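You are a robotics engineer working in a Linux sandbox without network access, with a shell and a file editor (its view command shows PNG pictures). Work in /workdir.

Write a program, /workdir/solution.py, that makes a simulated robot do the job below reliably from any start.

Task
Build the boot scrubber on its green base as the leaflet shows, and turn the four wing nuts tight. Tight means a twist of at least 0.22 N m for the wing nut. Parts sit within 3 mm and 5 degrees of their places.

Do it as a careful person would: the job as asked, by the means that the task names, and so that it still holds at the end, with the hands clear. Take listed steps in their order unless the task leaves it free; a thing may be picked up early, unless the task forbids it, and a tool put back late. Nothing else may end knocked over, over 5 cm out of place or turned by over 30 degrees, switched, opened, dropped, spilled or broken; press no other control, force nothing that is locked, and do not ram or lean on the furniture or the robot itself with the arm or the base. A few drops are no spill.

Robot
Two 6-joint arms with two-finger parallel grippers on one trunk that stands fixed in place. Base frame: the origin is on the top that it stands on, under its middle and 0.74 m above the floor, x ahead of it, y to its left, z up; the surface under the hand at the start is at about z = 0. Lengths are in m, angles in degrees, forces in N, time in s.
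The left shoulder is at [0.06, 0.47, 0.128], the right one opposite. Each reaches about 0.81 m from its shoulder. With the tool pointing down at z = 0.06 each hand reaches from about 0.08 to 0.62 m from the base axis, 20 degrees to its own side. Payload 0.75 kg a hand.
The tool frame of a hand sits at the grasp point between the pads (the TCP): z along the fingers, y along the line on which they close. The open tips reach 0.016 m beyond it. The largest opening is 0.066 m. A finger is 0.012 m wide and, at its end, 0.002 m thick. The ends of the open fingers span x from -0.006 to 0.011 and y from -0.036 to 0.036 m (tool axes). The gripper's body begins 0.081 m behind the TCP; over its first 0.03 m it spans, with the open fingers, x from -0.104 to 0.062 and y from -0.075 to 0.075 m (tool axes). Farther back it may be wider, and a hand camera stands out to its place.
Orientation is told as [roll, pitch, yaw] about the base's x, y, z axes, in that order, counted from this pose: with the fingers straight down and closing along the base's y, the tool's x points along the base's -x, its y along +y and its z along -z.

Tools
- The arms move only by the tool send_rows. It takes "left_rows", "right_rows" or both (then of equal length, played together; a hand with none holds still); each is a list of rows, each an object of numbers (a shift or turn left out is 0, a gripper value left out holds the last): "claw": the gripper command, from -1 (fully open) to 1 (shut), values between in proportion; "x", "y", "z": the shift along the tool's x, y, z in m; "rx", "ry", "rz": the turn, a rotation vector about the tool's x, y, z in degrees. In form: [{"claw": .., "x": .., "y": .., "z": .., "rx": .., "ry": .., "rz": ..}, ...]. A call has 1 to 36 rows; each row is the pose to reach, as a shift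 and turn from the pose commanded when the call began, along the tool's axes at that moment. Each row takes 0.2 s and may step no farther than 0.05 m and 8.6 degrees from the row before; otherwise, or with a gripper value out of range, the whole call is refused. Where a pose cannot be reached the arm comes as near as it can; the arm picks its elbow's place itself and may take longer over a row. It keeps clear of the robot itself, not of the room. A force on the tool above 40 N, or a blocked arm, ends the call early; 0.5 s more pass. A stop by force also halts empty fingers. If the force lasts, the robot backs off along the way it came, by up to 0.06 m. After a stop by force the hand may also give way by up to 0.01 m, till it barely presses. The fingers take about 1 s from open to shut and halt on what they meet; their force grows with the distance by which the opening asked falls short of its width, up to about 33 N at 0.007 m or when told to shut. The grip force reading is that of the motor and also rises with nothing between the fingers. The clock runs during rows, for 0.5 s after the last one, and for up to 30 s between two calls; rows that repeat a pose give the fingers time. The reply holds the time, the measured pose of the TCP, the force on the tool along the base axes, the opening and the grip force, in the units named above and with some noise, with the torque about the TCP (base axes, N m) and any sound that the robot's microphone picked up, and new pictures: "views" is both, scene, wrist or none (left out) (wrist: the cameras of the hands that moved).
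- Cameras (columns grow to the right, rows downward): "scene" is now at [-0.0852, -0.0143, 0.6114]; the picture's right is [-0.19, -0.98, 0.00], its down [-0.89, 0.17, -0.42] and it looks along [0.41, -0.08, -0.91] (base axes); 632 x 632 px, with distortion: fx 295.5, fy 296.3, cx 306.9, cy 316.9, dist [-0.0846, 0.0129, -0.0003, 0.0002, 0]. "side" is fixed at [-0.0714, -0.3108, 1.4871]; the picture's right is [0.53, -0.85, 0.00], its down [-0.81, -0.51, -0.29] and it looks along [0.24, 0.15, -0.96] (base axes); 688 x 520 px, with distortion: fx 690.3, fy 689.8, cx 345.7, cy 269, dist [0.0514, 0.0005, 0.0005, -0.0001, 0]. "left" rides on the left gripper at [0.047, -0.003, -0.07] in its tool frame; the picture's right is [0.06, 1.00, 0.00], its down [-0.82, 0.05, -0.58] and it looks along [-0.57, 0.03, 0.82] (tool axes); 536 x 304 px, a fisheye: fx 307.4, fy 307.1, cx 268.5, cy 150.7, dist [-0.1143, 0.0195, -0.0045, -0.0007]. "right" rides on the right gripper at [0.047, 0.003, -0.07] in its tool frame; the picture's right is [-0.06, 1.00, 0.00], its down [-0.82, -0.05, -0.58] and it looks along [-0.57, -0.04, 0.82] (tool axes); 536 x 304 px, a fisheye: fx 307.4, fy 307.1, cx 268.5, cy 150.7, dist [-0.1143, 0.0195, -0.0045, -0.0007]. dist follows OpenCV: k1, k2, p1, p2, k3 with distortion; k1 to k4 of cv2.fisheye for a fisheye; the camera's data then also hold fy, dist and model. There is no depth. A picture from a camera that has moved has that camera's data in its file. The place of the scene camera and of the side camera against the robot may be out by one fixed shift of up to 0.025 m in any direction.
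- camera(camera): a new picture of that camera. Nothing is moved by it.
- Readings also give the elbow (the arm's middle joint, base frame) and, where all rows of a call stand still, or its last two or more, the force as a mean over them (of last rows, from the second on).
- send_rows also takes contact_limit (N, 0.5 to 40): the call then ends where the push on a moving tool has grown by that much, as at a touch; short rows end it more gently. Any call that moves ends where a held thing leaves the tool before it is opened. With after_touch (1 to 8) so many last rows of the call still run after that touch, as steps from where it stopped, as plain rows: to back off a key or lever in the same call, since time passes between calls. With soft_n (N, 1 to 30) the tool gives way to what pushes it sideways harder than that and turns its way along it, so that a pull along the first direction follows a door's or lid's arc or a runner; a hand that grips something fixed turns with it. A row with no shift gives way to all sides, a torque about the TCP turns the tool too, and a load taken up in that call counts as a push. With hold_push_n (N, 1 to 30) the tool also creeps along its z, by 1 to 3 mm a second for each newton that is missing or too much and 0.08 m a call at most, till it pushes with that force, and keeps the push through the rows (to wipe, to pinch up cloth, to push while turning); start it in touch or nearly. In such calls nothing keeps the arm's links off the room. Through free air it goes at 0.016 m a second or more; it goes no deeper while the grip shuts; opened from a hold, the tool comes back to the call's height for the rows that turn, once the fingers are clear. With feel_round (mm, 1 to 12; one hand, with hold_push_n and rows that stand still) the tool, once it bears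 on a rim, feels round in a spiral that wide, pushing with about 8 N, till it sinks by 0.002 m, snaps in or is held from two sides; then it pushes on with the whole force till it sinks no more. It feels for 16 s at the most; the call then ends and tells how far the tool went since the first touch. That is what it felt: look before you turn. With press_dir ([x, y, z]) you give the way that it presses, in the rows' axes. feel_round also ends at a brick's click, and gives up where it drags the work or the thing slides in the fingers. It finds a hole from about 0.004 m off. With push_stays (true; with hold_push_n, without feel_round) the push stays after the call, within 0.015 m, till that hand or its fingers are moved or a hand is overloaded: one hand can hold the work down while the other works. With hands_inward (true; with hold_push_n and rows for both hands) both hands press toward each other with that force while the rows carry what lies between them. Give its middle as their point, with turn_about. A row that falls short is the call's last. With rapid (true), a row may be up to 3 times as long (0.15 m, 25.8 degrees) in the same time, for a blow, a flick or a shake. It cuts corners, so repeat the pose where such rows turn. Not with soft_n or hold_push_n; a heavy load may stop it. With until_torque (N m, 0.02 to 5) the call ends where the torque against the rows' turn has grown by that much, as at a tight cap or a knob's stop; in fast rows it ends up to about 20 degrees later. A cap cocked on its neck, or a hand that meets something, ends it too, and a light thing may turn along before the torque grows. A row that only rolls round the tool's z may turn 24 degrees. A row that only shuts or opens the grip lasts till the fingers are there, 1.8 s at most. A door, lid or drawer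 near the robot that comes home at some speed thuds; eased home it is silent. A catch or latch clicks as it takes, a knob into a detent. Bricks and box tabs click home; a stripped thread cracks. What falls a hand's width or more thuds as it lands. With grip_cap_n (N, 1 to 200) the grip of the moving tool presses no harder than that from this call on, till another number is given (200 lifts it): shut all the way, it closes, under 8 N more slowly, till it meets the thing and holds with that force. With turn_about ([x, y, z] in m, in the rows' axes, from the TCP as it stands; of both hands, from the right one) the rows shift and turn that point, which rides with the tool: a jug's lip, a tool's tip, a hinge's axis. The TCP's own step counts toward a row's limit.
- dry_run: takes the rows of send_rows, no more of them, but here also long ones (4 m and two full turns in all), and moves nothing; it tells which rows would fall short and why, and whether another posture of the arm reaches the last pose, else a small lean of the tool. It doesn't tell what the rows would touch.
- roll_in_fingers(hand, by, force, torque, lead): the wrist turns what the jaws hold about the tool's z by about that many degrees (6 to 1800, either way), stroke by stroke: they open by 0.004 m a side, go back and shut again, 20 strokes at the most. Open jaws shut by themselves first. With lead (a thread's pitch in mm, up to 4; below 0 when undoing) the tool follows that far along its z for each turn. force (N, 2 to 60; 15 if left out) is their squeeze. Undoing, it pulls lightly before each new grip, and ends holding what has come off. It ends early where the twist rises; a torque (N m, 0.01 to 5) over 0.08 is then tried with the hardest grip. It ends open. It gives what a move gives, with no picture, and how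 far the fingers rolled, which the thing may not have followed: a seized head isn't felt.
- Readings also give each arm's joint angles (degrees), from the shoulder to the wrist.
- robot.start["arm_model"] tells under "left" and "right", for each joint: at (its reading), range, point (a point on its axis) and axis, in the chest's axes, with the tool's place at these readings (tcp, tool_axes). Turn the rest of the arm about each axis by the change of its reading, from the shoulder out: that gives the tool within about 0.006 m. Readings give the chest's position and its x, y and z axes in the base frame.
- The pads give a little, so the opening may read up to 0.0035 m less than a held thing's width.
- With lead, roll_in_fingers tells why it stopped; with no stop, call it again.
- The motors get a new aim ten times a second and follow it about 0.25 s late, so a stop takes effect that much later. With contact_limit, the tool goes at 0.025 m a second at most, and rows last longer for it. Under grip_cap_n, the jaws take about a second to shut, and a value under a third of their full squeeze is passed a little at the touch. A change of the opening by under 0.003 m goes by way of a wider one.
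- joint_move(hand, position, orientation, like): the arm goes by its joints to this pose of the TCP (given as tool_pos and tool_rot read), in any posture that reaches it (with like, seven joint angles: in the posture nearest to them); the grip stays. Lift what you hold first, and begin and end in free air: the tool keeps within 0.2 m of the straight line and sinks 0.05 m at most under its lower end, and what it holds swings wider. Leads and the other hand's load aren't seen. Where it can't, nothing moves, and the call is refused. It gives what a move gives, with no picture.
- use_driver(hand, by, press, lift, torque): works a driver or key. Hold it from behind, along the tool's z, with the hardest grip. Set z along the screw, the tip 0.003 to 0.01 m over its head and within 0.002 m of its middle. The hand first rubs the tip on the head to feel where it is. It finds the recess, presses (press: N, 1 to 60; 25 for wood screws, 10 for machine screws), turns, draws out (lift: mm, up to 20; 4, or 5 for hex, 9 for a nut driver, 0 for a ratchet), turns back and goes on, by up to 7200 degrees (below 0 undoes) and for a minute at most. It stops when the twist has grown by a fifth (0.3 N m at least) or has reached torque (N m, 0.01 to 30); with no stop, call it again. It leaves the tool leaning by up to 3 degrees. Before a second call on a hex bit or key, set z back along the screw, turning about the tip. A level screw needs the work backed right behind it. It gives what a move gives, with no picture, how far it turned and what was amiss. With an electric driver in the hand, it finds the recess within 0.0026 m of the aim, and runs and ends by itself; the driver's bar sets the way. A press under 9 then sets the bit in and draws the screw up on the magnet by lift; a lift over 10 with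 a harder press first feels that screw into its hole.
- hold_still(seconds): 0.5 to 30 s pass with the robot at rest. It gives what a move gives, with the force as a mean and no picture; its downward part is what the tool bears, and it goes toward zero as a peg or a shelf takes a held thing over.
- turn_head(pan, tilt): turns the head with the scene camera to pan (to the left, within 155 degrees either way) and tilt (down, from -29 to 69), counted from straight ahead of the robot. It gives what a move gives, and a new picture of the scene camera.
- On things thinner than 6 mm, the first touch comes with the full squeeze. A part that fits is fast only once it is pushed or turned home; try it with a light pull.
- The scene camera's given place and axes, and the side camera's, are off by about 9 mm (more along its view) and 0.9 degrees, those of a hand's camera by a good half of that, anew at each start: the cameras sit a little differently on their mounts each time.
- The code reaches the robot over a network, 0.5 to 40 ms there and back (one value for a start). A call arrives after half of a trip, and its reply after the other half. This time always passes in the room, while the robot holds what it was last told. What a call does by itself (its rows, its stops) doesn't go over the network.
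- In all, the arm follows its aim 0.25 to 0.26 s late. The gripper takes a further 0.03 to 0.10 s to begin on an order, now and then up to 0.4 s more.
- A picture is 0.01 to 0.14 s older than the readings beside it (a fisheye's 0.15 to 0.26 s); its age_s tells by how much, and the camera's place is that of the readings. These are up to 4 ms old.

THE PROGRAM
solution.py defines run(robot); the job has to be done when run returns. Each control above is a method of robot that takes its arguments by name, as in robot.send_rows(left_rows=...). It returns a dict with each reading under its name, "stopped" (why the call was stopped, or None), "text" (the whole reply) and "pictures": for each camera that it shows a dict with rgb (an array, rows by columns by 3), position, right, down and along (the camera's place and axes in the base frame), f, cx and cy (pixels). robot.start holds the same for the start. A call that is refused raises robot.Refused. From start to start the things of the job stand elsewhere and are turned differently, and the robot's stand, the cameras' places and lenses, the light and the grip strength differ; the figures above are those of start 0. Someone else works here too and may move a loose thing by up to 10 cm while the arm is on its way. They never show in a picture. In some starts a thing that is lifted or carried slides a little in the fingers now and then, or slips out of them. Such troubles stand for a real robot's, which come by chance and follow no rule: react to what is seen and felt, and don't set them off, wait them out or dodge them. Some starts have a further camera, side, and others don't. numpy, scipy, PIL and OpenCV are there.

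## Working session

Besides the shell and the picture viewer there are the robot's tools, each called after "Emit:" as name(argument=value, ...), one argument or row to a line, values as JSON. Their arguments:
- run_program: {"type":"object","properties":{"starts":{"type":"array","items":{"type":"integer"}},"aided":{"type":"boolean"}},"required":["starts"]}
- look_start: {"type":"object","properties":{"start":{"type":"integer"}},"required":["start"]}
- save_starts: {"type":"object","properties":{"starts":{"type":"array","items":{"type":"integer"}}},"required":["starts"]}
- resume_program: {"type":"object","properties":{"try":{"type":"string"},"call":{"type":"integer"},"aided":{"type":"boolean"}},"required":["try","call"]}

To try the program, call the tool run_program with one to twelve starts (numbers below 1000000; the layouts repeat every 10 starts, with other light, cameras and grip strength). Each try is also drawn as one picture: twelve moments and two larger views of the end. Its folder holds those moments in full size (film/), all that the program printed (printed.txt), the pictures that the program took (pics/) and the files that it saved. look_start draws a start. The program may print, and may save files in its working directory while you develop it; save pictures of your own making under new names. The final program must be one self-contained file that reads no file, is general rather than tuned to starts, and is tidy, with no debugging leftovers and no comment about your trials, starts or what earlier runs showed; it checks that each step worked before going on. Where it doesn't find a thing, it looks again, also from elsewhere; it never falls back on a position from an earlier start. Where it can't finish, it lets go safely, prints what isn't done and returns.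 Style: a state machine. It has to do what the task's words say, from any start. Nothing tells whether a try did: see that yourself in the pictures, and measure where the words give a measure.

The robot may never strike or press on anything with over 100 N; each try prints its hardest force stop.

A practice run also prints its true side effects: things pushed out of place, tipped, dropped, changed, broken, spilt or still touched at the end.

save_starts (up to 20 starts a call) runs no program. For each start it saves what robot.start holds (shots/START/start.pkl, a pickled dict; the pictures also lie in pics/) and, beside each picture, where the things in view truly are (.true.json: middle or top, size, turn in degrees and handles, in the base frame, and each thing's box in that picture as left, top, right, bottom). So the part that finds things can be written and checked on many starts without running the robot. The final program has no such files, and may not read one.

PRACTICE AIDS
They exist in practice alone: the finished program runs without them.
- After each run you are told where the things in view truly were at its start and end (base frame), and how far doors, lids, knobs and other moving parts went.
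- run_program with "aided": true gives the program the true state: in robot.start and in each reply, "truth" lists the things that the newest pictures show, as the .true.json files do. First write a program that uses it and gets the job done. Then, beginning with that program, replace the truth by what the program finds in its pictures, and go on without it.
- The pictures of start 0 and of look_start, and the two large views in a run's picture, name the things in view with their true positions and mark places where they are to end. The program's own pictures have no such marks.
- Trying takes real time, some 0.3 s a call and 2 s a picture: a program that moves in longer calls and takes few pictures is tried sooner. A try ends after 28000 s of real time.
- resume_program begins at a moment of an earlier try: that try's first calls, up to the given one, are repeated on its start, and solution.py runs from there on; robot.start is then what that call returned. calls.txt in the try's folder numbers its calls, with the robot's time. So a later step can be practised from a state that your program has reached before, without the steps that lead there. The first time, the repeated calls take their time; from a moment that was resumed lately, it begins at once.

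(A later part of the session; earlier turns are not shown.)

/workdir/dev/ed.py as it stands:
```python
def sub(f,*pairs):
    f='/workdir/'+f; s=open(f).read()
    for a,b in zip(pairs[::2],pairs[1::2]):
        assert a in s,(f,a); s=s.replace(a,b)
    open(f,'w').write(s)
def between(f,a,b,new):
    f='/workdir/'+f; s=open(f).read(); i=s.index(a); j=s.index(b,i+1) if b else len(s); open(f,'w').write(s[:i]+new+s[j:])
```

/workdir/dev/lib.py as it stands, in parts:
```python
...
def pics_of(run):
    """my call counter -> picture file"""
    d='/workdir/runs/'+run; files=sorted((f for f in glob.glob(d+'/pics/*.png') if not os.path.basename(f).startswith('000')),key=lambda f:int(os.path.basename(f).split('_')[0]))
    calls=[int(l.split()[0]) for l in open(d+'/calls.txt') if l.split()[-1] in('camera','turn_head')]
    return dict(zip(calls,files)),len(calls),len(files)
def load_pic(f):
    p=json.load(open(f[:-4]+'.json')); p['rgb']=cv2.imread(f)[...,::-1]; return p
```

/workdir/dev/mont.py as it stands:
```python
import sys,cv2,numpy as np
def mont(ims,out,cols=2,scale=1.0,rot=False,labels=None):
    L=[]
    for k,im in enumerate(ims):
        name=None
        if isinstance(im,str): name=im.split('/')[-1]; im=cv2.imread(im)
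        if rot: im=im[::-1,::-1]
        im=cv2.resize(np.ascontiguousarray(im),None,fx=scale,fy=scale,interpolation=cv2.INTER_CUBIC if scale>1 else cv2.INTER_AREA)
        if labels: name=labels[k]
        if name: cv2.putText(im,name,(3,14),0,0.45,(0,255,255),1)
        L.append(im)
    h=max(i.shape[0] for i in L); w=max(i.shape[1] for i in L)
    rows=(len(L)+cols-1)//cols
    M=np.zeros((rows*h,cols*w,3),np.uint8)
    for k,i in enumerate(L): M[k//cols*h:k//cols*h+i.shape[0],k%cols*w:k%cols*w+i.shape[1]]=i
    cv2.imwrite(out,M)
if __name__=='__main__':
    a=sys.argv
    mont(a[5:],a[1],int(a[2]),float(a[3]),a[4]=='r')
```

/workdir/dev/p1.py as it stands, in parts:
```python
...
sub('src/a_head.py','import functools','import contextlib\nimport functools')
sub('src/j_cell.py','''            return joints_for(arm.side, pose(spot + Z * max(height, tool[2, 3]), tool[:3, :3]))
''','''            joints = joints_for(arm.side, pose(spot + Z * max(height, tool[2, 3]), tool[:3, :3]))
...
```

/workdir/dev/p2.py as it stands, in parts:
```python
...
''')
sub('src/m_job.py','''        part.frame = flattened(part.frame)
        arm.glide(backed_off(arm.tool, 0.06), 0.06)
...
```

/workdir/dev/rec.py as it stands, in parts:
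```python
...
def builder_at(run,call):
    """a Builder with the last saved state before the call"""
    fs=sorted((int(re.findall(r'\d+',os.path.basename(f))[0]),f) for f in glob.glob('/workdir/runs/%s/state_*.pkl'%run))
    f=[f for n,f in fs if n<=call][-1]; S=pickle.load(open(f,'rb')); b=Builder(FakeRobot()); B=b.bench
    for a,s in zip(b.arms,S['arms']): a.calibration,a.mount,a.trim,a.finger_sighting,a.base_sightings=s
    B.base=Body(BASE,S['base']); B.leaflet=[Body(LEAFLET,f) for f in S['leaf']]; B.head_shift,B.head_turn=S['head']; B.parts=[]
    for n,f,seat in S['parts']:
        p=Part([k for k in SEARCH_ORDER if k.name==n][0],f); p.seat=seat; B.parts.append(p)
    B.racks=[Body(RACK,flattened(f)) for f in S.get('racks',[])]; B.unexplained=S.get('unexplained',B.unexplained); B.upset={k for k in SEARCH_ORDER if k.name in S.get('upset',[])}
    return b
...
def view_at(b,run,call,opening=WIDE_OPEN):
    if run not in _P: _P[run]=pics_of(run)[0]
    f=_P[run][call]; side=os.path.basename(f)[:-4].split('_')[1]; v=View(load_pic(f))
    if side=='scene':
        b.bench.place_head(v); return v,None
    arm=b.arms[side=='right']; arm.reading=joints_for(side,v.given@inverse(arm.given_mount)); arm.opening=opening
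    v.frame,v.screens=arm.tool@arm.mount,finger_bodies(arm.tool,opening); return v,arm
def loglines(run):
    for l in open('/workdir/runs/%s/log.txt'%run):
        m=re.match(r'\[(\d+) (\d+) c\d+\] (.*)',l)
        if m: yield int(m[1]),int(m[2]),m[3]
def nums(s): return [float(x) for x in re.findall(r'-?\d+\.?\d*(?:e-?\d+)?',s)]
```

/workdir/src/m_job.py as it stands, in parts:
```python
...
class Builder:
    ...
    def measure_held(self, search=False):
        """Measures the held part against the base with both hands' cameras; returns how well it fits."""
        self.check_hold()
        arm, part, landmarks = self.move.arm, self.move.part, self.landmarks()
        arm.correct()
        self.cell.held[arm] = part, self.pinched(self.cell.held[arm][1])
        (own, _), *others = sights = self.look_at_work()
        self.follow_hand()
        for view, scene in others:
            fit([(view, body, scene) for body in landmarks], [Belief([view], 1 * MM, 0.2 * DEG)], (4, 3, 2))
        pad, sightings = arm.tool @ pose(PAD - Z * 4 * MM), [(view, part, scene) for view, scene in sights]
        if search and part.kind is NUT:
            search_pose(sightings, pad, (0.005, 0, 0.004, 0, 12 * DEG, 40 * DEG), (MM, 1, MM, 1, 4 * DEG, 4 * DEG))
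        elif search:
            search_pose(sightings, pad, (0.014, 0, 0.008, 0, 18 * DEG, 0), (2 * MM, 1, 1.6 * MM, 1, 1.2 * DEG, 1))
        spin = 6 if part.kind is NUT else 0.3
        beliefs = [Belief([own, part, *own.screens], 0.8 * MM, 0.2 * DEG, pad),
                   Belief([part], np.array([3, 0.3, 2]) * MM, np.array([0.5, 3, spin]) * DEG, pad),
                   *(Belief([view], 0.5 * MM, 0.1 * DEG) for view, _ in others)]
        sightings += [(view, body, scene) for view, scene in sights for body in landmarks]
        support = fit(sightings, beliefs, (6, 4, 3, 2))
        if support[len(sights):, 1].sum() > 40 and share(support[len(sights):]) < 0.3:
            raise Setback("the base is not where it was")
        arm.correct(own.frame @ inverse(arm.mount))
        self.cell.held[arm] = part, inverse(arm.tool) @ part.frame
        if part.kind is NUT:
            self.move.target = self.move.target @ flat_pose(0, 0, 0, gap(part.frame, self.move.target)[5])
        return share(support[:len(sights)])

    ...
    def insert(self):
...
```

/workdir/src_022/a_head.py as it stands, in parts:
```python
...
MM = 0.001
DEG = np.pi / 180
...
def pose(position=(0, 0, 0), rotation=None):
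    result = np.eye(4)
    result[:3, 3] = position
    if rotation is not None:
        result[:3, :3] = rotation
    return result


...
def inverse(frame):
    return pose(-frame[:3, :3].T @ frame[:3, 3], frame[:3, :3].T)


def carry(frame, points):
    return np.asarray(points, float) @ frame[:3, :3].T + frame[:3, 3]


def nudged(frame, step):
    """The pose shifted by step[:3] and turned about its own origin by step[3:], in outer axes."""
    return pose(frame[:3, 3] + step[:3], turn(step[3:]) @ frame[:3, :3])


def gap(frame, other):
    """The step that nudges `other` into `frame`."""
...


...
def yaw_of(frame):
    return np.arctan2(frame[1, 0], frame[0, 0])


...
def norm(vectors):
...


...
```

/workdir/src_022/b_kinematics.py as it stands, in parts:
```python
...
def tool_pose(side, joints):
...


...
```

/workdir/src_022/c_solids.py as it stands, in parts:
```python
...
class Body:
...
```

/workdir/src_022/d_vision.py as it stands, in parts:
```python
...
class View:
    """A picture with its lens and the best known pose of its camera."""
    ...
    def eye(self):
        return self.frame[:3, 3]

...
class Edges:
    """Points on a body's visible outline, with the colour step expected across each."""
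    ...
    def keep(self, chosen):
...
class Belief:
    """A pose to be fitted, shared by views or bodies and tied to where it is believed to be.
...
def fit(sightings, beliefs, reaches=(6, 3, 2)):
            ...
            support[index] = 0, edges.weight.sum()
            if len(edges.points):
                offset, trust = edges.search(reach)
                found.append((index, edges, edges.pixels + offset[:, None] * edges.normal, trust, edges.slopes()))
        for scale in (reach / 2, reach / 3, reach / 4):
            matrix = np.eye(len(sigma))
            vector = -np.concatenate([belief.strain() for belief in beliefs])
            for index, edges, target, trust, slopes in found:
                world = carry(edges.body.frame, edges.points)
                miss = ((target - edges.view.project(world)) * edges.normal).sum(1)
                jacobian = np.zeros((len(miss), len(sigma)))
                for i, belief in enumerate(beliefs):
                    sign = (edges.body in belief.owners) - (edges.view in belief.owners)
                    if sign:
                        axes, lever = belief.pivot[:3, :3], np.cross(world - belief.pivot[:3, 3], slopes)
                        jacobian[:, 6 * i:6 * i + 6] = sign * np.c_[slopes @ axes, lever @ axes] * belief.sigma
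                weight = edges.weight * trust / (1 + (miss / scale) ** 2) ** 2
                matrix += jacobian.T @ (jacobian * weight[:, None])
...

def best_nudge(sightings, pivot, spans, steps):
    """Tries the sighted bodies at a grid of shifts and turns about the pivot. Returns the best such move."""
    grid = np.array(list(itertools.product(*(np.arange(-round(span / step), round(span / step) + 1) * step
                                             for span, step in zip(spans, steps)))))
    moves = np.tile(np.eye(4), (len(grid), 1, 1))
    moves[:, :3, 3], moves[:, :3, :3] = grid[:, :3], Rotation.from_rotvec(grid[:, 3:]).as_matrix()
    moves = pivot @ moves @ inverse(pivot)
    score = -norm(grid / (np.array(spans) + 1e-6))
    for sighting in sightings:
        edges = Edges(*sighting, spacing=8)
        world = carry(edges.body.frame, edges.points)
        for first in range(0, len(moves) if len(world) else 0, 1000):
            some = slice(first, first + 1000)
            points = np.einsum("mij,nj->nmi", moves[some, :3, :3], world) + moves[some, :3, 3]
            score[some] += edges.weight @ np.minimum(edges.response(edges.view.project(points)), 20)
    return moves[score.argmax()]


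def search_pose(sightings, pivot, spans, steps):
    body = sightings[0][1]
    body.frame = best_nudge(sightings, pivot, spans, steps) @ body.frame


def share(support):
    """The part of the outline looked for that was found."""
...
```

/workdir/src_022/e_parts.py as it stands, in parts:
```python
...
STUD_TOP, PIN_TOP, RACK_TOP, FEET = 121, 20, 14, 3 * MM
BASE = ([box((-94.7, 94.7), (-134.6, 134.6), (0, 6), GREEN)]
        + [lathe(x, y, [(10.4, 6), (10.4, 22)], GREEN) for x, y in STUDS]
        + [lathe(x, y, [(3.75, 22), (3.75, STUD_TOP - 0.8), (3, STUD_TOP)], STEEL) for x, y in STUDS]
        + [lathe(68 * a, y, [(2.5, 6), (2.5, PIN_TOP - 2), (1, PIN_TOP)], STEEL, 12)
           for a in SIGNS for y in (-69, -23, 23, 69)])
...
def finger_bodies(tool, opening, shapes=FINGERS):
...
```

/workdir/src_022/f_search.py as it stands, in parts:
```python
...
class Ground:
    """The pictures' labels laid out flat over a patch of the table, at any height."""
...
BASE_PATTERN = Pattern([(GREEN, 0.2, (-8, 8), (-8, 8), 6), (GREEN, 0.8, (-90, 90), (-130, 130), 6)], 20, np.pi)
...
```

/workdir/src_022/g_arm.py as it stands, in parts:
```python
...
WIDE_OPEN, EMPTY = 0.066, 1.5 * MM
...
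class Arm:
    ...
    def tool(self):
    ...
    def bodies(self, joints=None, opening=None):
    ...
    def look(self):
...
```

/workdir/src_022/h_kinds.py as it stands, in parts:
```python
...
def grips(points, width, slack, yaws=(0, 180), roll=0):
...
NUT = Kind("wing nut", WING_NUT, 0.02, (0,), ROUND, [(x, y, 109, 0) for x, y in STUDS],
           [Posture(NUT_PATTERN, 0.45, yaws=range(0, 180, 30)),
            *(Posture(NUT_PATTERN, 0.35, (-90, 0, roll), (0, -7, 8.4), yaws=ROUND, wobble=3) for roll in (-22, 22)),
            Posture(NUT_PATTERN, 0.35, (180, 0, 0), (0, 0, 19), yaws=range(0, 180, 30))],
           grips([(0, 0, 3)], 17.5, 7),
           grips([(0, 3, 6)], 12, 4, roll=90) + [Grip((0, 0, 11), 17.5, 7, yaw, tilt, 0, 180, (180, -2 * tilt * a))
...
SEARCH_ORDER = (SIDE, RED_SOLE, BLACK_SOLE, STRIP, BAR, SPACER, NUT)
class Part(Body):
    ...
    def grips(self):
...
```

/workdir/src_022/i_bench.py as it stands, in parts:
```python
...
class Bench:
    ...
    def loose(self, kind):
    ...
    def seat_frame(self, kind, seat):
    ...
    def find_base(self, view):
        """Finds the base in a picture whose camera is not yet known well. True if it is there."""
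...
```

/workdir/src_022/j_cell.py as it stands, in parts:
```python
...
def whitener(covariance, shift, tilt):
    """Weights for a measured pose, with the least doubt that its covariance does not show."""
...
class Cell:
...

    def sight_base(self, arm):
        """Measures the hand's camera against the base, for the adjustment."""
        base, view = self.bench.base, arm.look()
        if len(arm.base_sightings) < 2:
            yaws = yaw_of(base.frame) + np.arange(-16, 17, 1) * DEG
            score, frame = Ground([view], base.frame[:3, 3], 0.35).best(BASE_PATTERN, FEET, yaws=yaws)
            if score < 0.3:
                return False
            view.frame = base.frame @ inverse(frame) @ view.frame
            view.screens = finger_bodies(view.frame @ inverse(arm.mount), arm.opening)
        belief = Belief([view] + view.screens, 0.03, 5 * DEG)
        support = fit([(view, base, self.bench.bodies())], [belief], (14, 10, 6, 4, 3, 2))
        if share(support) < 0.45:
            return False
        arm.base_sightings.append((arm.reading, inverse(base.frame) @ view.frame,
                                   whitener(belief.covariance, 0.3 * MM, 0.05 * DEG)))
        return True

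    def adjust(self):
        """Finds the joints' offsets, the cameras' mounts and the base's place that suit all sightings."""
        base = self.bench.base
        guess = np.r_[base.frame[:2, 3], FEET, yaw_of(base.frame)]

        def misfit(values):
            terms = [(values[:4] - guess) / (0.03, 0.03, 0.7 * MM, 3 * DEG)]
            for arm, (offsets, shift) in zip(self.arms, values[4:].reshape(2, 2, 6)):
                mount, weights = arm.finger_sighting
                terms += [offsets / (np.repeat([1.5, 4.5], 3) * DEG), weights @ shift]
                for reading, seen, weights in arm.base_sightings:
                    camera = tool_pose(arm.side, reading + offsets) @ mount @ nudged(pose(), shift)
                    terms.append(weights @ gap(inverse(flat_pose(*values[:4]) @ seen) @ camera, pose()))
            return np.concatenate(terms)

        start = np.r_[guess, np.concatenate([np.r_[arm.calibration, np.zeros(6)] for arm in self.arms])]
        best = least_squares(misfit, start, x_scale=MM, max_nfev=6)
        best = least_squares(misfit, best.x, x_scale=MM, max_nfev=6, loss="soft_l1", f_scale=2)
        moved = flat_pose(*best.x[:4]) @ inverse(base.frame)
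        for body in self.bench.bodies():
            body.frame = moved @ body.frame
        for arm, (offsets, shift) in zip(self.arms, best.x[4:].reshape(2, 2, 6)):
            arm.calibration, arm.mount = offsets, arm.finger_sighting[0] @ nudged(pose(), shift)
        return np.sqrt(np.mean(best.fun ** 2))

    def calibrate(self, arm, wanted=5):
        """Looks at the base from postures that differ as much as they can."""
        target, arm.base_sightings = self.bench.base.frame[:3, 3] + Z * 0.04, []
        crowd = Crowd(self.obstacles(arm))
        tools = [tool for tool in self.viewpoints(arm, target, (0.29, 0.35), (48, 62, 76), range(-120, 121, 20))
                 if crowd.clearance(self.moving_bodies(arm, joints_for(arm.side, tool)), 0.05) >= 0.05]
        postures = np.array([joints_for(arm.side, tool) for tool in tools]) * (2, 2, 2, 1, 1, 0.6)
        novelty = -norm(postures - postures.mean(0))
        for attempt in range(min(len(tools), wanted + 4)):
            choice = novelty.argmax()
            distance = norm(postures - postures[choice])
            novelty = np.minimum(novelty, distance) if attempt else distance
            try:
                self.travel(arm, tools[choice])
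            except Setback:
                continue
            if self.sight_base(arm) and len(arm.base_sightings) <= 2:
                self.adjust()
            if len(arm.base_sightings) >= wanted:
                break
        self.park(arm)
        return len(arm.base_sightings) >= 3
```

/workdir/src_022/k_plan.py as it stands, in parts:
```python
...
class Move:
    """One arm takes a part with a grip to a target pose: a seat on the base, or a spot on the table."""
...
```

```bash
cd /workdir/dev; cat ed.py; python3 - <<'E'
from ed import *
between('src/j_cell.py','    def sight_base(self, arm):','    def adjust(self):','''    def sight_base(self, arm):
        """Measures the hand's camera against the base, for the adjustment. True if the fit is beyond doubt."""
        base, view = self.bench.base, arm.look()
        starts = [view.frame]
        yaws = yaw_of(base.frame) + np.arange(-16, 17, 1) * DEG
        score, frame = Ground([view], base.frame[:3, 3], 0.35).best(BASE_PATTERN, FEET, yaws=yaws)
        if score > 0.3:
            starts.insert(len(arm.base_sightings) >= 2, base.frame @ inverse(frame) @ view.frame)
        steps = [np.zeros(6), *np.r_[np.eye(6), -np.eye(6)] * np.repeat([0.02, 4 * DEG], 3)]
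        best = (0.0, None)
        for step, start in itertools.product(steps, starts):
            view.frame = nudged(base.frame, step) @ inverse(base.frame) @ start
            view.screens = finger_bodies(view.frame @ inverse(arm.mount), arm.opening)
            belief = Belief([view] + view.screens, 0.03, 5 * DEG)
            support = share(fit([(view, base, self.bench.bodies())], [belief], (14, 10, 6, 4, 3, 2)))
            if support > best[0]:
                weights = whitener(belief.covariance, 0.3 * MM, 0.05 * DEG)
                best = support, (arm.reading, inverse(base.frame) @ view.frame, weights)
            if support > 0.8:
                break
        if best[0] > 0.72:
            arm.base_sightings.append(best[1])
        return best[0] > 0.72

''')
sub('src/j_cell.py','''            if self.sight_base(arm) and len(arm.base_sightings) <= 2:
                self.adjust()''','''            if self.sight_base(arm):
                self.adjust()''')
E
cat > t42.py <<'E'
from rec import *
import sys
_f=fit; N=[0]; BEST=[0]
def fit(s,b,r=(6,3,2)):
    x=_f(s,b,r); N[0]+=1; BEST[0]=max(BEST[0],share(x)); return x
import lib; lib.fit=fit
for run in sys.argv[1:]:
    P=pics_of(run)[0]; L=list(loglines(run)); b=builder_at(run,70); c=b.cell; B=b.bench; B.parts=[]; B.leaflet=[]; B.racks=[]; old=B.base.frame
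    v=View(load_pic(P[min(k for k in P if 'scene' in P[k])])); B.find_base(v)
    calls=[k for k,t,s in L if 'sight_base' in s]
    for a in b.arms: a.calibration=np.zeros(6); a.base_sightings=[]; a.mount=a.finger_sighting[0]
    out=[]; t=time.time()
    for k in calls:
        side=os.path.basename(P[k])[:-4].split('_')[1]; arm=b.arms[side=='right']
        arm.look=lambda: view_at(b,run,k,0.05)[0]
        op=[nums(s)[-1] for kk,_,s in L if kk<=k and 'open '+side[0] in s]
        arm.look=lambda: view_at(b,run,k,WIDE_OPEN)[0]
        N[0]=BEST[0]=0; ok=c.sight_base(arm); out.append('%.2f/%d'%(BEST[0],N[0]))
        if ok: c.adjust()
    print(run,*out,'rms %.2f'%c.adjust(),(B.base.frame[:3,3]*1e3).round(1),'%.2f'%(yaw_of(B.base.frame)/DEG),'%.0fs'%(time.time()-t),flush=True)
E
(python3 t42.py 022_start54 022_start57 022_start55 022_start53 022_start51 021_start42 020_start34 > /tmp/o1 & python3 t42.py 022_start58 022_start59 022_start52 021_start41 021_start46 021_start48 020_start35 020_start30 > /tmp/o2; wait); cat /tmp/o1 /tmp/o2
```

```text
def sub(f,*pairs):
    f='/workdir/'+f; s=open(f).read()
    for a,b in zip(pairs[::2],pairs[1::2]):
        assert a in s,(f,a); s=s.replace(a,b)
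    open(f,'w').write(s)
def between(f,a,b,new):
    f='/workdir/'+f; s=open(f).read(); i=s.index(a); j=s.index(b,i+1) if b else len(s); open(f,'w').write(s[:i]+new+s[j:])
022_start54 0.88/1 0.78/26 0.85/1 0.82/1 0.90/1 0.36/26 0.58/26 0.91/1 0.88/1 0.87/1 0.87/1 rms 2.33 [323.1  44.    0.7] -1.05 6s
022_start57 0.82/1 0.88/1 0.82/1 0.87/1 0.74/26 0.88/2 0.85/1 0.91/1 0.85/1 0.91/1 rms 1.07 [319.9 100.1   2.6] -0.06 4s
022_start55 0.86/1 0.84/1 0.77/26 0.82/1 0.84/1 0.84/2 0.87/1 0.86/1 0.83/1 0.84/1 rms 1.13 [316.   54.5   3. ] 0.17 4s
022_start53 0.86/1 0.89/1 0.84/1 0.88/1 0.86/3 0.89/1 0.81/1 0.92/1 0.90/1 0.81/9 rms 0.60 [311.8 149.8   2.6] -0.37 4s
022_start51 0.87/1 0.91/1 0.85/1 0.91/1 0.88/4 0.85/1 0.78/26 0.79/26 0.83/1 0.79/26 rms 1.06 [266.1 101.2   2.7] 0.29 7s
021_start42 0.89/4 0.89/1 0.91/1 0.90/1 0.90/1 0.84/1 0.70/26 0.80/11 0.79/26 0.89/1 rms 0.70 [307.8 -47.9   1.7] -0.05 5s
020_start34 0.83/5 0.73/26 0.89/1 0.74/26 0.83/1 0.86/1 0.90/1 0.86/1 0.91/1 0.86/1 rms 1.08 [320.9  42.7   1.5] -1.19 5s
022_start58 0.91/2 0.89/1 0.90/1 0.92/1 0.88/1 0.90/1 0.89/1 0.84/1 0.91/1 0.90/1 rms 0.75 [ 316.7 -152.4    2.7] -0.36 3s
022_start59 0.88/1 0.85/2 0.86/1 0.90/1 0.92/1 0.84/1 0.81/1 0.87/1 0.85/1 0.76/26 0.75/26 rms 1.03 [317.1  52.7   2.5] 0.28 6s
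022_start52 0.90/1 0.93/1 0.85/1 0.86/1 0.86/1 0.89/1 0.91/2 0.87/1 0.84/1 0.89/1 0.91/1 rms 0.81 [308.  -47.7   1.9] 0.22 4s
021_start41 0.86/1 0.92/1 0.84/1 0.88/1 0.86/3 0.87/1 0.85/1 0.88/1 0.85/1 0.83/1 rms 0.85 [266.3 101.    2.7] 0.26 3s
021_start46 0.88/1 0.91/1 0.88/1 0.88/1 0.91/3 0.83/1 0.83/1 0.89/1 0.89/1 0.85/1 rms 0.64 [315.6 148.8   2.6] 0.07 3s
021_start48 0.90/5 0.88/1 0.90/1 0.91/1 0.91/1 0.85/1 0.88/2 0.80/26 0.84/1 0.80/26 rms 0.80 [ 315.8 -152.3    2.1] -0.27 5s
020_start35 0.84/1 0.75/26 0.81/1 0.82/1 0.88/1 0.81/2 0.86/1 0.78/26 0.82/1 0.87/1 rms 1.08 [317.7  55.4   2.2] 0.10 5s
020_start30 0.88/1 0.89/1 0.89/1 0.92/1 0.91/1 0.87/1 0.91/1 0.85/1 0.87/1 0.88/1 0.87/1 rms 0.73 [ 315.1 -148.     2.6] -0.07 4s
```

```bash
cd /workdir/dev; cat >> t42.py <<'E'
    if len(sys.argv)<=3:
      for a in b.arms:
        print(a.side,'cal',a.calibration/DEG,'mount-finger',gap(inverse(a.finger_sighting[0])@a.mount,pose())*[1e3,1e3,1e3,57,57,57],'finger-given',gap(inverse(a.given_mount)@a.finger_sighting[0],pose())*[1e3,1e3,1e3,57,57,57])
        for r,seen,w in a.base_sightings:
            g=gap(inverse(B.base.frame@seen)@tool_pose(a.side,r+a.calibration)@a.mount,pose()); print('   ',(r/DEG).round(),(g*[1e3,1e3,1e3,57,57,57]).round(1),norm(w@g).round(1))
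E
python3 t42.py 022_start54 020_start34; cd ../runs/022_start54; python3 ../../dev/mont.py /workdir/v/a.png 3 1.2 6 pics/006_left.png pics/009_left.png pics/011_left.png pics/016_right.png pics/018_right.png pics/020_right.png
```

```text
022_start54 0.88/1 0.78/26 0.85/1 0.82/1 0.90/1 0.36/26 0.58/26 0.91/1 0.88/1 0.87/1 0.87/1 rms 2.33 [323.1  44.    0.7] -1.05 6s
left cal [-1.073  0.586 -0.961  0.129 -3.37  -2.716] mount-finger [ 0.043  0.04  -4.217 -0.076 -0.027  0.002] finger-given [ -1.925   1.202 -13.01    0.203   0.454  -0.412]
    [-56.  10.  80.  -0.  89.   1.] [ 0.3  0.4  0.1  0.1 -0.1 -0. ] 0.6
    [-48.  36.  38.  -4. 110. 110.] [-1.9  1.9  0.3  0.2  0.2  0.1] 2.7
    [-81.  28.  49.  14. 110. -99.] [-0.3  5.6  1.8  0.8  0.1 -0.1] 6.1
    [-32.  13.  73. -16.  97.  85.] [-1.2  1.8  0.4  0.3  0.1  0.1] 2.2
    [-55. -16. 108.  -1.  78.   3.] [ 0.6  0.8  1.2  0.  -0.  -0. ] 3.0
right cal [ 0.445  0.43   0.115 -4.908  0.778 -1.122] mount-finger [ 0.197 -0.173  0.04  -0.166 -0.16  -0.012] finger-given [-1.009 -4.256  0.326  0.587  0.12   0.214]
    [74.  5. 78. -4. 83. 34.] [-0.1  0.2  0.5  0.   0.   0. ] 1.2
    [ 59.  37.  33.   5. 109. -20.] [ 0.4  0.3 -0.1  0.1 -0.  -0.1] 1.2
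    [80. 18. 62. -8. 91. 60.] [-1.5  2.5 -0.   0.4  0.2  0.1] 2.3
    [ 51.   6.  78.  12.  82. -28.] [-0.  -0.2 -0.1  0.  -0.   0.1] 0.9
020_start34 0.83/5 0.73/26 0.89/1 0.74/26 0.83/1 0.86/1 0.90/1 0.86/1 0.91/1 0.86/1 rms 1.08 [320.9  42.7   1.5] -1.19 5s
left cal [-1.435  0.751 -1.174  0.231 -3.146 -2.771] mount-finger [ 0.067 -0.521 -0.503 -0.305  0.008  0.016] finger-given [  1.822   5.249 -12.657  -0.115   0.184   0.254]
    [-60.   8.  82.  -0.  89.   0.] [ 1.   0.4 -0.8  0.1 -0.2  0. ] 1.8
    [-51.  36.  39.  -1. 109. 111.] [ 0.1  1.6  1.1  0.2  0.  -0. ] 3.0
    [-86.  30.  46.  15. 111. -97.] [-2.1  5.3  0.1  0.8  0.4  0.1] 4.8
    [-34.  12.  74. -15.  96.  89.] [ 0.1 -0.7  0.6  0.1 -0.1  0.1] 2.4
    [-86.  10.  76.  14.  95. -81.] [-0.3  4.7  0.8  0.6  0.  -0.1] 4.6
right cal [ 0.701  0.35   0.197 -4.971  0.745 -0.712] mount-finger [ 0.002 -0.216 -0.027 -0.175 -0.046 -0.005] finger-given [-3.429  4.258 -1.676  0.015 -0.255  0.353]
    [ 62.  29.  48.   0. 102.   0.] [ 0.7  1.1 -0.2  0.1  0.  -0. ] 2.2
    [62. -0. 88.  5. 77.  2.] [ 0.3 -0.3 -0.4 -0.  -0.   0.2] 2.1
    [ 84.  38.  30. -11. 108.  78.] [-0.5  3.2  0.2  0.4  0.  -0. ] 2.6
    [ 40.  35.  33.  20. 107. -76.] [-0.4  0.4  0.   0.1  0.  -0.1] 1.3
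    [ 43.  15.  67.  18.  89. -58.] [ 0.2  0.5 -0.   0.1 -0.1 -0. ] 1.3
```

View /workdir/v/a.png

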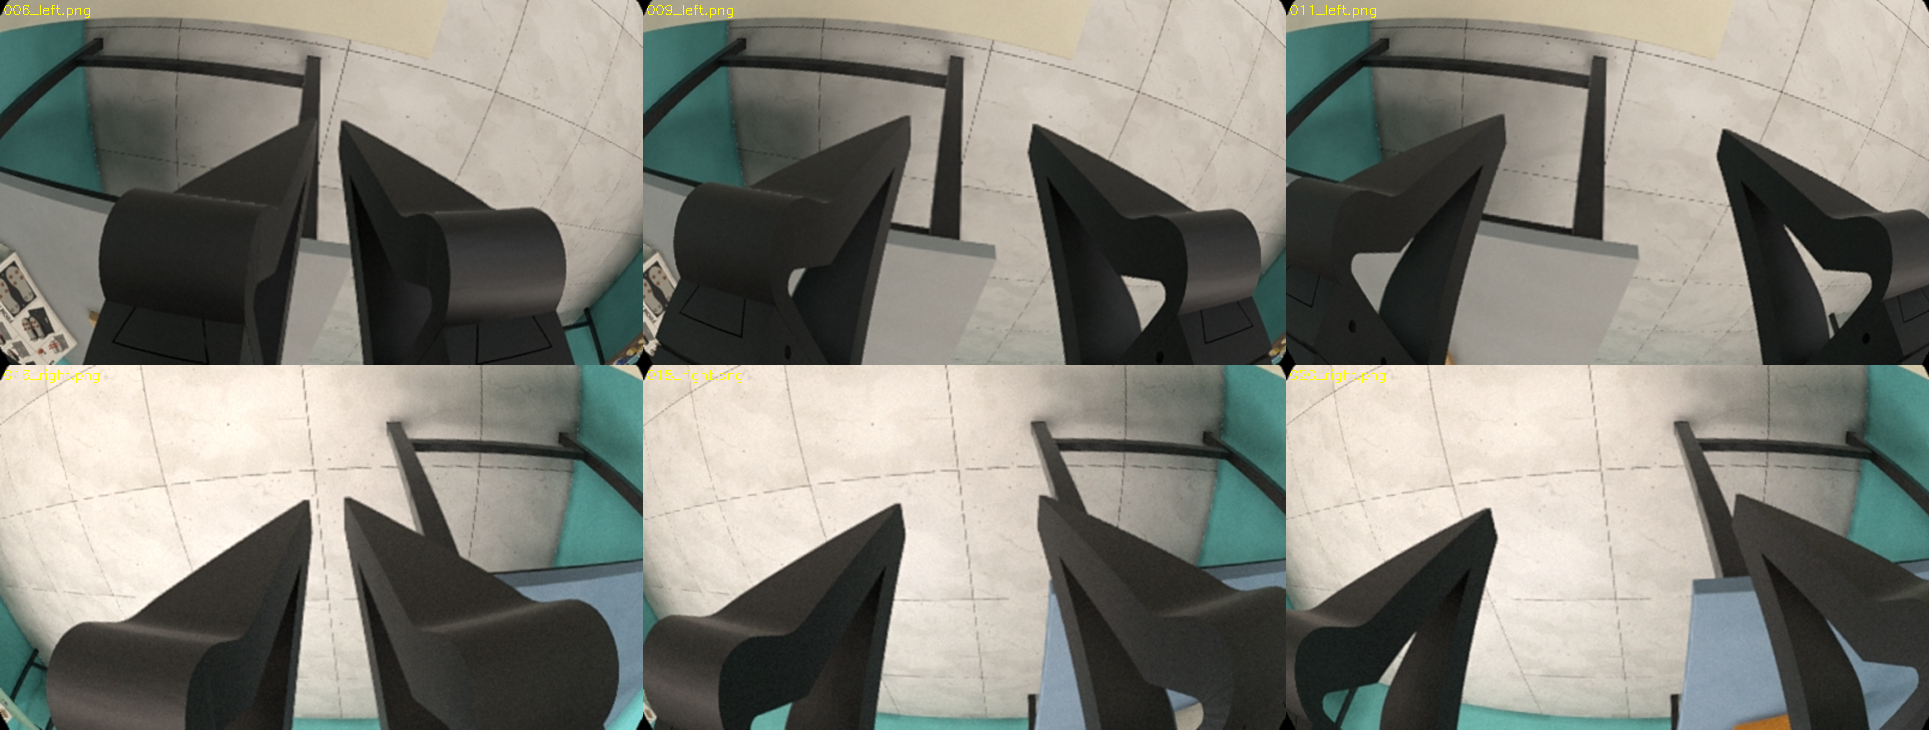

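```bash
cd /workdir/dev; python3 - <<'E'
from ed import *
sub('dev/rec.py','''    B.base=Body(BASE,S['base'])''','''    M=pickle.load(open('/workdir/runs/%s/moves.pkl'%run,'rb')) if os.path.exists('/workdir/runs/%s/moves.pkl'%run) else []
    for a in b.arms:
        first=[m for m in M if m[0]==a.side]
        if first and first[0][1][0]<40:
            a.lens=View(load_pic('/workdir/runs/%s/pics/000_%s.png'%(run,a.side))); a.given_mount=inverse(tool_pose(a.side,first[0][1][2]))@a.lens.given
    B.base=Body(BASE,S['base'])''')
E
python3 t42.py 022_start54 022_start57
```

```text
022_start54 0.88/4 0.78/26 0.85/1 0.83/1 0.90/1 0.40/26 0.89/15 0.90/1 0.88/1 0.88/1 0.87/1 rms 1.02 [322.5  43.4   0.9] -0.77 6s
left cal [-1.319  0.798 -0.805  0.213 -3.572 -3.229] mount-finger [ 0.027 -0.428  0.017 -0.452 -0.12  -0.016] finger-given [ -2.329   1.249 -20.014   0.282   0.529  -0.35 ]
    [-56.   9.  80.  -0.  90.   1.] [-0.5 -0.7 -0.6 -0.1 -0.   0.1] 2.0
    [-47.  37.  35.  -4. 112. 111.] [-0.1  0.2  0.3 -0.   0.  -0. ] 1.1
    [-82.  29.  47.  14. 112. -99.] [-0.   2.2 -0.   0.4  0.  -0.1] 2.1
    [-31.  13.  72. -16.  98.  86.] [ 0.6 -0.1 -0.2  0.1 -0.1 -0.1] 1.7
    [-55. -17. 108.  -1.  79.   3.] [ 1.1 -0.1  0.  -0.1 -0.1 -0. ] 2.2
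right cal [ 0.49   0.466  0.038 -4.871  0.864 -1.375] mount-finger [ 0.072 -0.153  0.077 -0.416  0.178  0.023] finger-given [-2.523 -5.43   0.075  0.672 -0.149  0.182]
    [ 78.  38.  38. -15. 100.  74.] [ 0.4  0.1 -0.8  0.1 -0.2  0.2] 3.8
    [74.  5. 79. -4. 83. 35.] [-0.5 -0.6  0.8 -0.1  0.1 -0. ] 1.5
    [ 59.  36.  34.   5. 109. -20.] [-0.9 -0.3  0.3 -0.   0.1 -0.1] 1.7
    [80. 17. 63. -8. 91. 60.] [-1.7  1.6  0.   0.3  0.3 -0. ] 2.2
    [ 51.   6.  78.  12.  82. -28.] [-0.8 -0.9  0.3 -0.1  0.1  0. ] 1.6
022_start57 0.82/1 0.88/1 0.83/1 0.87/1 0.74/26 0.87/9 0.85/1 0.91/1 0.85/1 0.92/1 rms 0.93 [320.5  99.8   2.5] -0.02 4s
left cal [ 0.677  0.2   -0.573 -1.336 -0.371 -0.726] mount-finger [ 0.39  -0.463 -0.339 -0.295 -0.164 -0.002] finger-given [ 0.142 -0.599 -4.781 -0.037 -0.072  0.089]
    [-56.  17.  65.   0. 111.   1.] [-0.4 -0.6 -0.  -0.1  0.   0.1] 0.9
    [-56. -26. 113.   2.  79.   1.] [-1.1 -0.3  1.  -0.   0.1  0.1] 2.4
    [-81.   3.  93.  16.  84. -85.] [-2.   1.9  0.4  0.3  0.4  0.1] 3.3
    [-33.   5.  91. -13.  84.  86.] [-0.5  0.7 -0.3  0.1  0.1  0.1] 1.7
    [-36.  30.  53. -12. 105. 118.] [ 0.6  2.4 -0.1  0.4 -0.2  0. ] 3.3
right cal [-1.132 -0.349  0.279  2.712 -0.865 -3.015] mount-finger [-0.113 -0.2   -0.103 -0.156  0.007  0.011] finger-given [ 0.204 -1.581  8.251  0.177 -0.602 -0.307]
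    [65. 15. 76. -0. 75. -1.] [ 0.4  0.4 -0.3  0.1 -0.  -0. ] 1.2
    [ 47.  25.  52.  11.  96. -56.] [ 1.   3.6 -0.5  0.4 -0.1 -0.3] 2.8
    [ 84.  24.  54. -14.  95.  57.] [-1.4  4.1  0.9  0.5  0.3  0.1] 3.7
    [ 55.  12.  72.   6.  84. -29.] [ 1.1  0.4 -0.   0.1 -0.1 -0.1] 1.6
    [ 76.  11.  73. -10.  84.  32.] [-0.   0.2  0.5  0.1 -0.1  0.1] 1.7
```

```bash
cd /workdir/dev; python3 - <<'E'
from ed import *
# calibration details
sub('src/j_cell.py','''            if support > 0.8:
                break
        if best[0] > 0.72:
            arm.base_sightings.append(best[1])
        return best[0] > 0.72
''','''            if support > 0.8:
                break
        if best[0] > 0.7:
            arm.base_sightings.append(best[1])
        return best[0] > 0.7
''','''        for attempt in range(min(len(tools), wanted + 4)):''','''        for attempt in range(min(len(tools), 2 * wanted)):''')
# searches only count outline that the search moves across itself
sub('src/d_vision.py','''        world = carry(edges.body.frame, edges.points)
        for first in range(0, len(moves) if len(world) else 0, 1000):''','''        if telling is not None and len(edges.points):
            slopes = edges.slopes()
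            edges.keep(abs(slopes @ telling) > 0.3 * norm(slopes))
        world = carry(edges.body.frame, edges.points)
        for first in range(0, len(moves) if len(world) else 0, 1000):''',
'''def best_nudge(sightings, pivot, spans, steps):
    """Tries the sighted bodies at a grid of shifts and turns about the pivot. Returns the best such move."""''',
'''def best_nudge(sightings, pivot, spans, steps, telling=None):
    """Tries the sighted bodies at a grid of shifts and turns about the pivot. Returns the best such move.

    With a direction as `telling`, only the outline across it counts, and a move has to be clearly better."""''',
'''        edges = Edges(*sighting, spacing=8)
''','''        edges = Edges(*sighting, spacing=8 if telling is None else 3)
''',
'''    return moves[score.argmax()]


def search_pose(sightings, pivot, spans, steps):
    body = sightings[0][1]
    body.frame = best_nudge(sightings, pivot, spans, steps) @ body.frame
''','''    if telling is not None:
        score -= (0.2 * score + 40) * np.minimum(norm(grid) / (4 * MM), 1)
    return moves[score.argmax()]


def search_pose(sightings, pivot, spans, steps, telling=None):
    body = sightings[0][1]
    body.frame = best_nudge(sightings, pivot, spans, steps, telling) @ body.frame
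''')
between('src/m_job.py','        if search and part.kind is NUT:','        sightings += [(view, body, scene) for view, scene in sights for body in landmarks]','''        long = len(part.kind.holes) > 1
        if search and part.kind is NUT:
            search_pose(sightings, pad, (0.005, 0, 0.004, 0, 12 * DEG, 40 * DEG), (MM, 1, MM, 1, 4 * DEG, 4 * DEG))
        elif search and not long:
            search_pose(sightings, pad, (0.008, 0, 0.008, 0, 18 * DEG, 0), (1.2 * MM, 1, 1.2 * MM, 1, 3 * DEG, 1))
        elif search:
            search_pose(sightings, pose(pad[:3, 3], part.frame[:3, :3]), (0, 0, 0.01, 0, 22 * DEG, 0),
                        (1, 1, 0.7 * MM, 1, 0.5 * DEG, 1))
        if long:
            search_pose(sightings, part.frame, (0.02, 0, 0, 0, 0, 0), (0.7 * MM,) * 6, part.frame[:3, 0])
        spin = 6 if part.kind is NUT else 0.3
        beliefs = [Belief([own, part, *own.screens], 0.8 * MM, 0.2 * DEG, pad),
                   Belief([part], np.array([1.2, 0.3, 1.5]) * MM, np.array([0.5, 3, spin]) * DEG, pad),
                   *(Belief([view], 0.5 * MM, 0.1 * DEG) for view, _ in others)]
''')
E
cat > t43.py <<'E'
# replay measure_held on recorded pictures: run, optional kind filter
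from rec import *
import sys
SC=np.array([1e3,1e3,1e3,1/DEG,1/DEG,1/DEG])
def replay(run,only=None,verbose=False):
    L=list(loglines(run)); P=pics_of(run)[0]; res=[]; b=None
    for i,(c,t,s) in enumerate(L):
        if s.startswith('== grasp'): head=s; b=None; gc=c
        if s.startswith('== '): state=s.split()[1]
        if ' 0.0 -> ' in s and 'open' in s: opening=nums(s)[-1]*MM
        if s.startswith('  held') and (only is None or only in head):
            v=nums(s); watching='True' in s
            if b is None:
                b=builder_at(run,c); m=re.match(r'== grasp (\w+) (.*) seat (\w+) tilt (\d+)',head); arm=b.arms[m[1]=='right']; kind=[k for k in SEARCH_ORDER if k.name==m[2]][0]
                at=np.array(nums(head.split(' at ')[1])[:3])*MM; part=min(b.bench.loose(kind),key=lambda p:norm(p.frame[:3,3]-at)); seat=int(m[3])
                view_at(b,run,c-watching,opening)
                best=min(((norm(gap(nudged(b.bench.seat_frame(kind,seat)@sp,np.array(v[1:7])/SC)@g.tool,arm.tool)*[1,1,1,.1,.1,.1]),j,k) for j,g in enumerate(kind.grips) for k,sp in enumerate(kind.turns)))
                grip=kind.grips[best[1]]; b.move=Move(arm,part,grip,b.bench.seat_frame(kind,seat)@kind.turns[best[2]],seat); b.cell.held[arm]=part,inverse(grip.tool); arm.shut=True
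            other=b.cell.other(arm); b.watching=watching
            arm.look=lambda: view_at(b,run,c-watching,opening)[0]; other.look=lambda: view_at(b,run,c)[0]; arm.opening=opening
            try: r=b.measure_held(search=state=='align')
            except Setback as e: print(run,c,e); continue
            new=np.r_[gap(part.frame,b.move.target),gap(inverse(grip.tool@b.cell.held[arm][1]),pose())]*np.tile(SC,2); old=np.array(v[1:13])
            d=new-old; res.append((r-v[0],abs(d[:3]).max()))
            if verbose or abs(d[:3]).max()>1.2 or r<v[0]-0.08: print(run,c,state,kind.name,'%.2f->%.2f'%(v[0],r),'old',old[:3],old[[6,8,10]],'new',new[:3].round(1),new[[6,8,10]].round(1),flush=True)
    res=np.array(res); print(run,len(res),'mean share change %.3f'%res[:,0].mean(),'median shift %.2f'%np.median(res[:,1]))
for run in sys.argv[2:]: replay(run,None if sys.argv[1]=='all' else sys.argv[1])
E
(python3 t43.py all 022_start56 022_start55 > /tmp/o1 2>&1 & python3 t43.py all 022_start51 022_start59 022_start53 > /tmp/o2 2>&1; wait); cut -c1-170 /tmp/o1 /tmp/o2
```

```text
Traceback (most recent call last):
  File "/workdir/dev/t43.py", line 27, in <module>
    for run in sys.argv[2:]: replay(run,None if sys.argv[1]=='all' else sys.argv[1])
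                             ~~~~~~^^^^^^^^^^^^^^^^^^^^^^^^^^^^^^^^^^^^^^^^^^^^^^^^^
  File "/workdir/dev/t43.py", line 15, in replay
    at=np.array(nums(head.split(' at ')[1])[:3])*MM; part=min(b.bench.loose(kind),key=lambda p:norm(p.frame[:3,3]-at)); seat=int(m[3])
                                                          ~~~^^^^^^^^^^^^^^^^^^^^^^^^^^^^^^^^^^^^^^^^^^^^^^^^^^^^^^^^^
ValueError: min() iterable argument is empty
Traceback (most recent call last):
  File "/workdir/dev/t43.py", line 27, in <module>
    for run in sys.argv[2:]: replay(run,None if sys.argv[1]=='all' else sys.argv[1])
                             ~~~~~~^^^^^^^^^^^^^^^^^^^^^^^^^^^^^^^^^^^^^^^^^^^^^^^^^
  File "/workdir/dev/t43.py", line 15, in replay
    at=np.array(nums(head.split(' at ')[1])[:3])*MM; part=min(b.bench.loose(kind),key=lambda p:norm(p.frame[:3,3]-at)); seat=int(m[3])
                                                          ~~~^^^^^^^^^^^^^^^^^^^^^^^^^^^^^^^^^^^^^^^^^^^^^^^^^^^^^^^^^
ValueError: min() iterable argument is empty
```

```bash
cd /workdir/dev; sed -i 's/part=min(b.bench.loose(kind),key=lambda p:norm(p.frame\[:3,3\]-at));/part=Part(kind,pose(at)); b.bench.parts=[p for p in b.bench.parts if p.seat is not None or p.kind is not kind or norm(p.frame[:3,3]-at)>0.04]+[part];/' t43.py
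(python3 t43.py all 022_start56 022_start55 > /tmp/o1 2>&1 & python3 t43.py all 022_start51 022_start59 022_start53 > /tmp/o2 2>&1; wait); cut -c1-170 /tmp/o1 /tmp/o2
```

```text
022_start56 219 align scraper bar 0.79->0.83 old [  1.7  -4.6 109.7] [-9.1 -4.5  0.3] new [  1.8   1.5 109.7] [-2.9 -4.7  0.3]
022_start56 225 insert scraper bar 0.70->0.80 old [ 1.1 -4.4 99.6] [-12.9  -5.2   0.1] new [ 1.3  5.9 99.5] [-2.7 -5.   0.1]
022_start56 229 insert scraper bar 0.69->0.75 old [ 1.2 -4.3 99.7] [-16.8  -5.4  -0.1] new [ 1.4  9.8 99.6] [-2.7 -5.4 -0.1]
022_start56 232 align scraper bar 0.75->0.83 old [  0.3  -4.  111.7] [-20.2  -4.6   0. ] new [  0.5  13.4 111.7] [-2.7 -4.6 -0. ]
022_start56 236 align scraper bar 0.75->0.85 old [  0.7  -4.1 109. ] [-24.7  -4.9   0. ] new [  0.9  18.1 109. ] [-2.4 -4.9  0. ]
022_start56 241 insert scraper bar 0.66->0.75 old [ 0.8 -3.  92. ] [-26.3  -4.9  -3.4] new [ 1.1 21.9 93.5] [-1.5 -4.9 -3.5]
022_start56 245 insert scraper bar 0.49->0.75 old [ 0.7 -3.  92. ] [-29.6  -5.   -6.4] new [ 0.8 26.5 93.1] [-0.1 -4.8 -7.3]
022_start56 247 insert scraper bar 0.68->0.80 old [ 0.8 -3.9 90.9] [-30.8  -4.6  -7.6] new [ 0.9 26.6 93. ] [ 0.1 -4.7 -7.5]
022_start56 250 align scraper bar 0.71->0.82 old [  1.4  -3.9 109.3] [-34.2  -4.4  -7.5] new [  1.5  30.5 109.4] [ 0.2 -4.5 -7.5]
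022_start56 254 align scraper bar 0.70->0.82 old [  0.2  -3.8 108.4] [-38.2  -4.4  -7.6] new [  0.3  34.5 108.5] [ 0.3 -4.6 -7.5]
022_start56 259 insert scraper bar 0.63->0.78 old [ 1.5 -3.3 94.6] [-42.   -4.8  -9.9] new [ 1.7 39.8 96.2] [ 1.1 -4.7 -9.9]
022_start56 263 insert scraper bar 0.49->0.59 old [ 0.3 -3.3 92.3] [-44.9  -5.1 -12.6] new [ 0.7 43.7 94.5] [  2.1  -5.  -12.9]
022_start56 265 insert scraper bar 0.62->0.75 old [ 0.4 -3.  90.7] [-44.7  -4.8 -14.3] new [ 0.7 44.  94.1] [  2.5  -4.6 -14.3]
022_start56 268 align scraper bar 0.63->0.79 old [  0.5  15.7 110. ] [-30.1  -4.5 -14.3] new [  0.7  48.5 110.2] [  2.8  -4.5 -14.2]
022_start56 272 align scraper bar 0.69->0.78 old [ -0.   -3.6 109.4] [-33.5  -4.4 -14.4] new [  0.2  32.1 109.4] [  2.5  -4.5 -14.2]
022_start56 277 insert scraper bar 0.65->0.75 old [-0.1 -3.1 93. ] [-35.2  -4.4 -17.7] new [ 0.2 35.8 95.1] [  3.7  -4.4 -17.6]
022_start56 281 insert scraper bar 0.53->0.63 old [ 0.7 -3.1 92.8] [-38.1  -4.2 -20.8] new [ 1.  39.5 95.1] [  4.5  -4.4 -20.3]
022_start56 284 align scraper bar 0.64->0.76 old [  0.5   5.9 108.7] [-33.5  -4.1 -21.6] new [  0.8  44.3 109.4] [  5.   -4.2 -21.4]
022_start56 323 insert scraper bar 0.78->0.76 old [ 0.9 -0.3 93.7] [-0.4 -0.2  0.3] new [ 0.7 -4.  93.8] [-3.4 -0.4  0.3]
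022_start56 1142 align wing nut 0.60->0.62 old [ 0.2 -1.  29.6] [ 1.5  0.3 -2.2] new [ 0.3 -3.2 31.6] [ 0.8 -1.6 -4.4]
022_start56 1146 align wing nut 0.48->0.50 old [-0.4 -3.7 26.6] [-1.8 -2.7  5.8] new [-0.1 -2.2 25.9] [ 1.3 -2.2 -5. ]
022_start56 96 mean share change 0.021 median shift 0.27
022_start55 219 align scraper bar 0.62->0.49 old [ -3.2   0.7 143. ] [-0.4 -0.5  0.4] new [ -2.9  -7.7 143.3] [ 7.9 -0.4  1.8]
022_start55 223 align scraper bar 0.59->0.54 old [  1.  -4. 108.] [3.9 0.1 0.7] new [  1.3  -7.8 108. ] [7.8 0.4 1.3]
022_start55 274 lower scraper bar 0.50->0.54 old [-1.   1.5 -0.8] [ 1.4  2.4 -0.5] new [-0.9 -0.3 -0.7] [-0.6  2.3 -0.7]
022_start55 449 lower spacer tube 0.54->0.65 old [-1.   0.8  2.6] [-0.1 -2.4  0.1] new [0.6 0.8 2.4] [ 0.2 -2.3 -1.7]
022_start55 678 align wing nut 0.53->0.55 old [-2.  -2.6 31.3] [-2.1 -3.2  4.7] new [-2.2 -0.3 29.1] [ 0.9 -1.8 -7. ]
022_start55 875 align wing nut 0.52->0.57 old [ 0.1  1.4 23.2] [-2.9 -2.5  3. ] new [-1.6  0.9 23.2] [-1.8 -2.5 -1. ]
022_start55 73 mean share change -0.001 median shift 0.19
022_start51 706 align wing nut 0.56->0.60 old [-0.3  1.2 32.4] [-0.1 -0.3  2.2] new [ 0.3  2.5 31.3] [-1.3  1.1  3.9]
022_start51 908 align wing nut 0.53->0.56 old [ 1.5  0.7 34.4] [ 4.8 -2.9 -6.1] new [ 4.1  0.6 33.6] [ 4.2 -3.1  1.7]
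022_start51 1030 align wing nut 0.64->0.66 old [ 0.9 -0.9 23.3] [1.1 2.3 1.1] new [ 0.8  1.8 22.7] [-1.6  3.3 -1.1]
022_start51 1035 insert wing nut 0.57->0.58 old [ 0.1 -1.3  8.4] [-0.2  1.8  3.4] new [0.1 2.9 7.1] [-1.4  3.6 -0.9]
022_start51 71 mean share change -0.002 median shift 0.13
022_start59 243 lower scraper bar 0.55->0.47 old [ 0.2 -0.3  0.6] [-0.5  2.3  0.6] new [0.4 0.2 0. ] [-0.9  2.9  0.2]
022_start59 445 align spacer tube 0.62->0.53 old [  1.3  -2.4 119.8] [ 0.1 -3.7  0.9] new [  1.5  -2.1 119.1] [-0.2 -2.4 -0. ]
022_start59 688 align wing nut 0.58->0.59 old [ 0.2 -0.8 31.6] [-1.1 -1.7  6. ] new [-0.9 -1.4 30.3] [ 1.  -1.2 -6.3]
022_start59 692 align wing nut 0.56->0.53 old [-2.2  2.5 21.9] [ 1.2 -0.3 -2.3] new [-0.3  3.4 22.7] [-0.5 -2.  -1.6]
022_start59 72 mean share change -0.004 median shift 0.14
022_start53 254 lower scraper bar 0.76->0.79 old [-0.1 -0.1 -0.8] [-1.8  1.4  2.5] new [-0.3  2.1 -2.8] [-1.1  2.3  3.3]
022_start53 640 align cover strip 0.80->0.81 old [ 0.7  1.8 53. ] [1.5 0.8 0.2] new [-0.7  2.  53. ] [-1.   0.7  0. ]
022_start53 681 align wing nut 0.66->0.59 old [-2.4 -1.2 27.8] [-3.4  1.2  0.4] new [-0.1 -0.  30.7] [ 0.9 -1.6  3.4]
022_start53 812 insert wing nut 0.65->0.41 old [-0.2  0.4  7.5] [1.3 1.1 2. ] new [-0.2  0.8  7.8] [ 1.7  1.1 -3.1]
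022_start53 927 align wing nut 0.61->0.57 old [ 0.5  1.6 30.3] [ 0.2  2.  -2.6] new [-1.1  4.4 27.9] [-2.4  5.   5.8]
022_start53 1073 align wing nut 0.39->0.54 old [ 1.1  2.7 21.7] [ 2.5  1.6 -4.2] new [ 1.1 -1.3 24.6] [-0.9 -2.3 -3.3]
022_start53 1078 insert wing nut 0.56->0.65 old [-0.4  0.8  5.3] [ 2.3  1.9 -4.3] new [-0.3 -2.6  8.8] [-0.9 -2.2 -4.8]
022_start53 76 mean share change 0.002 median shift 0.21
```

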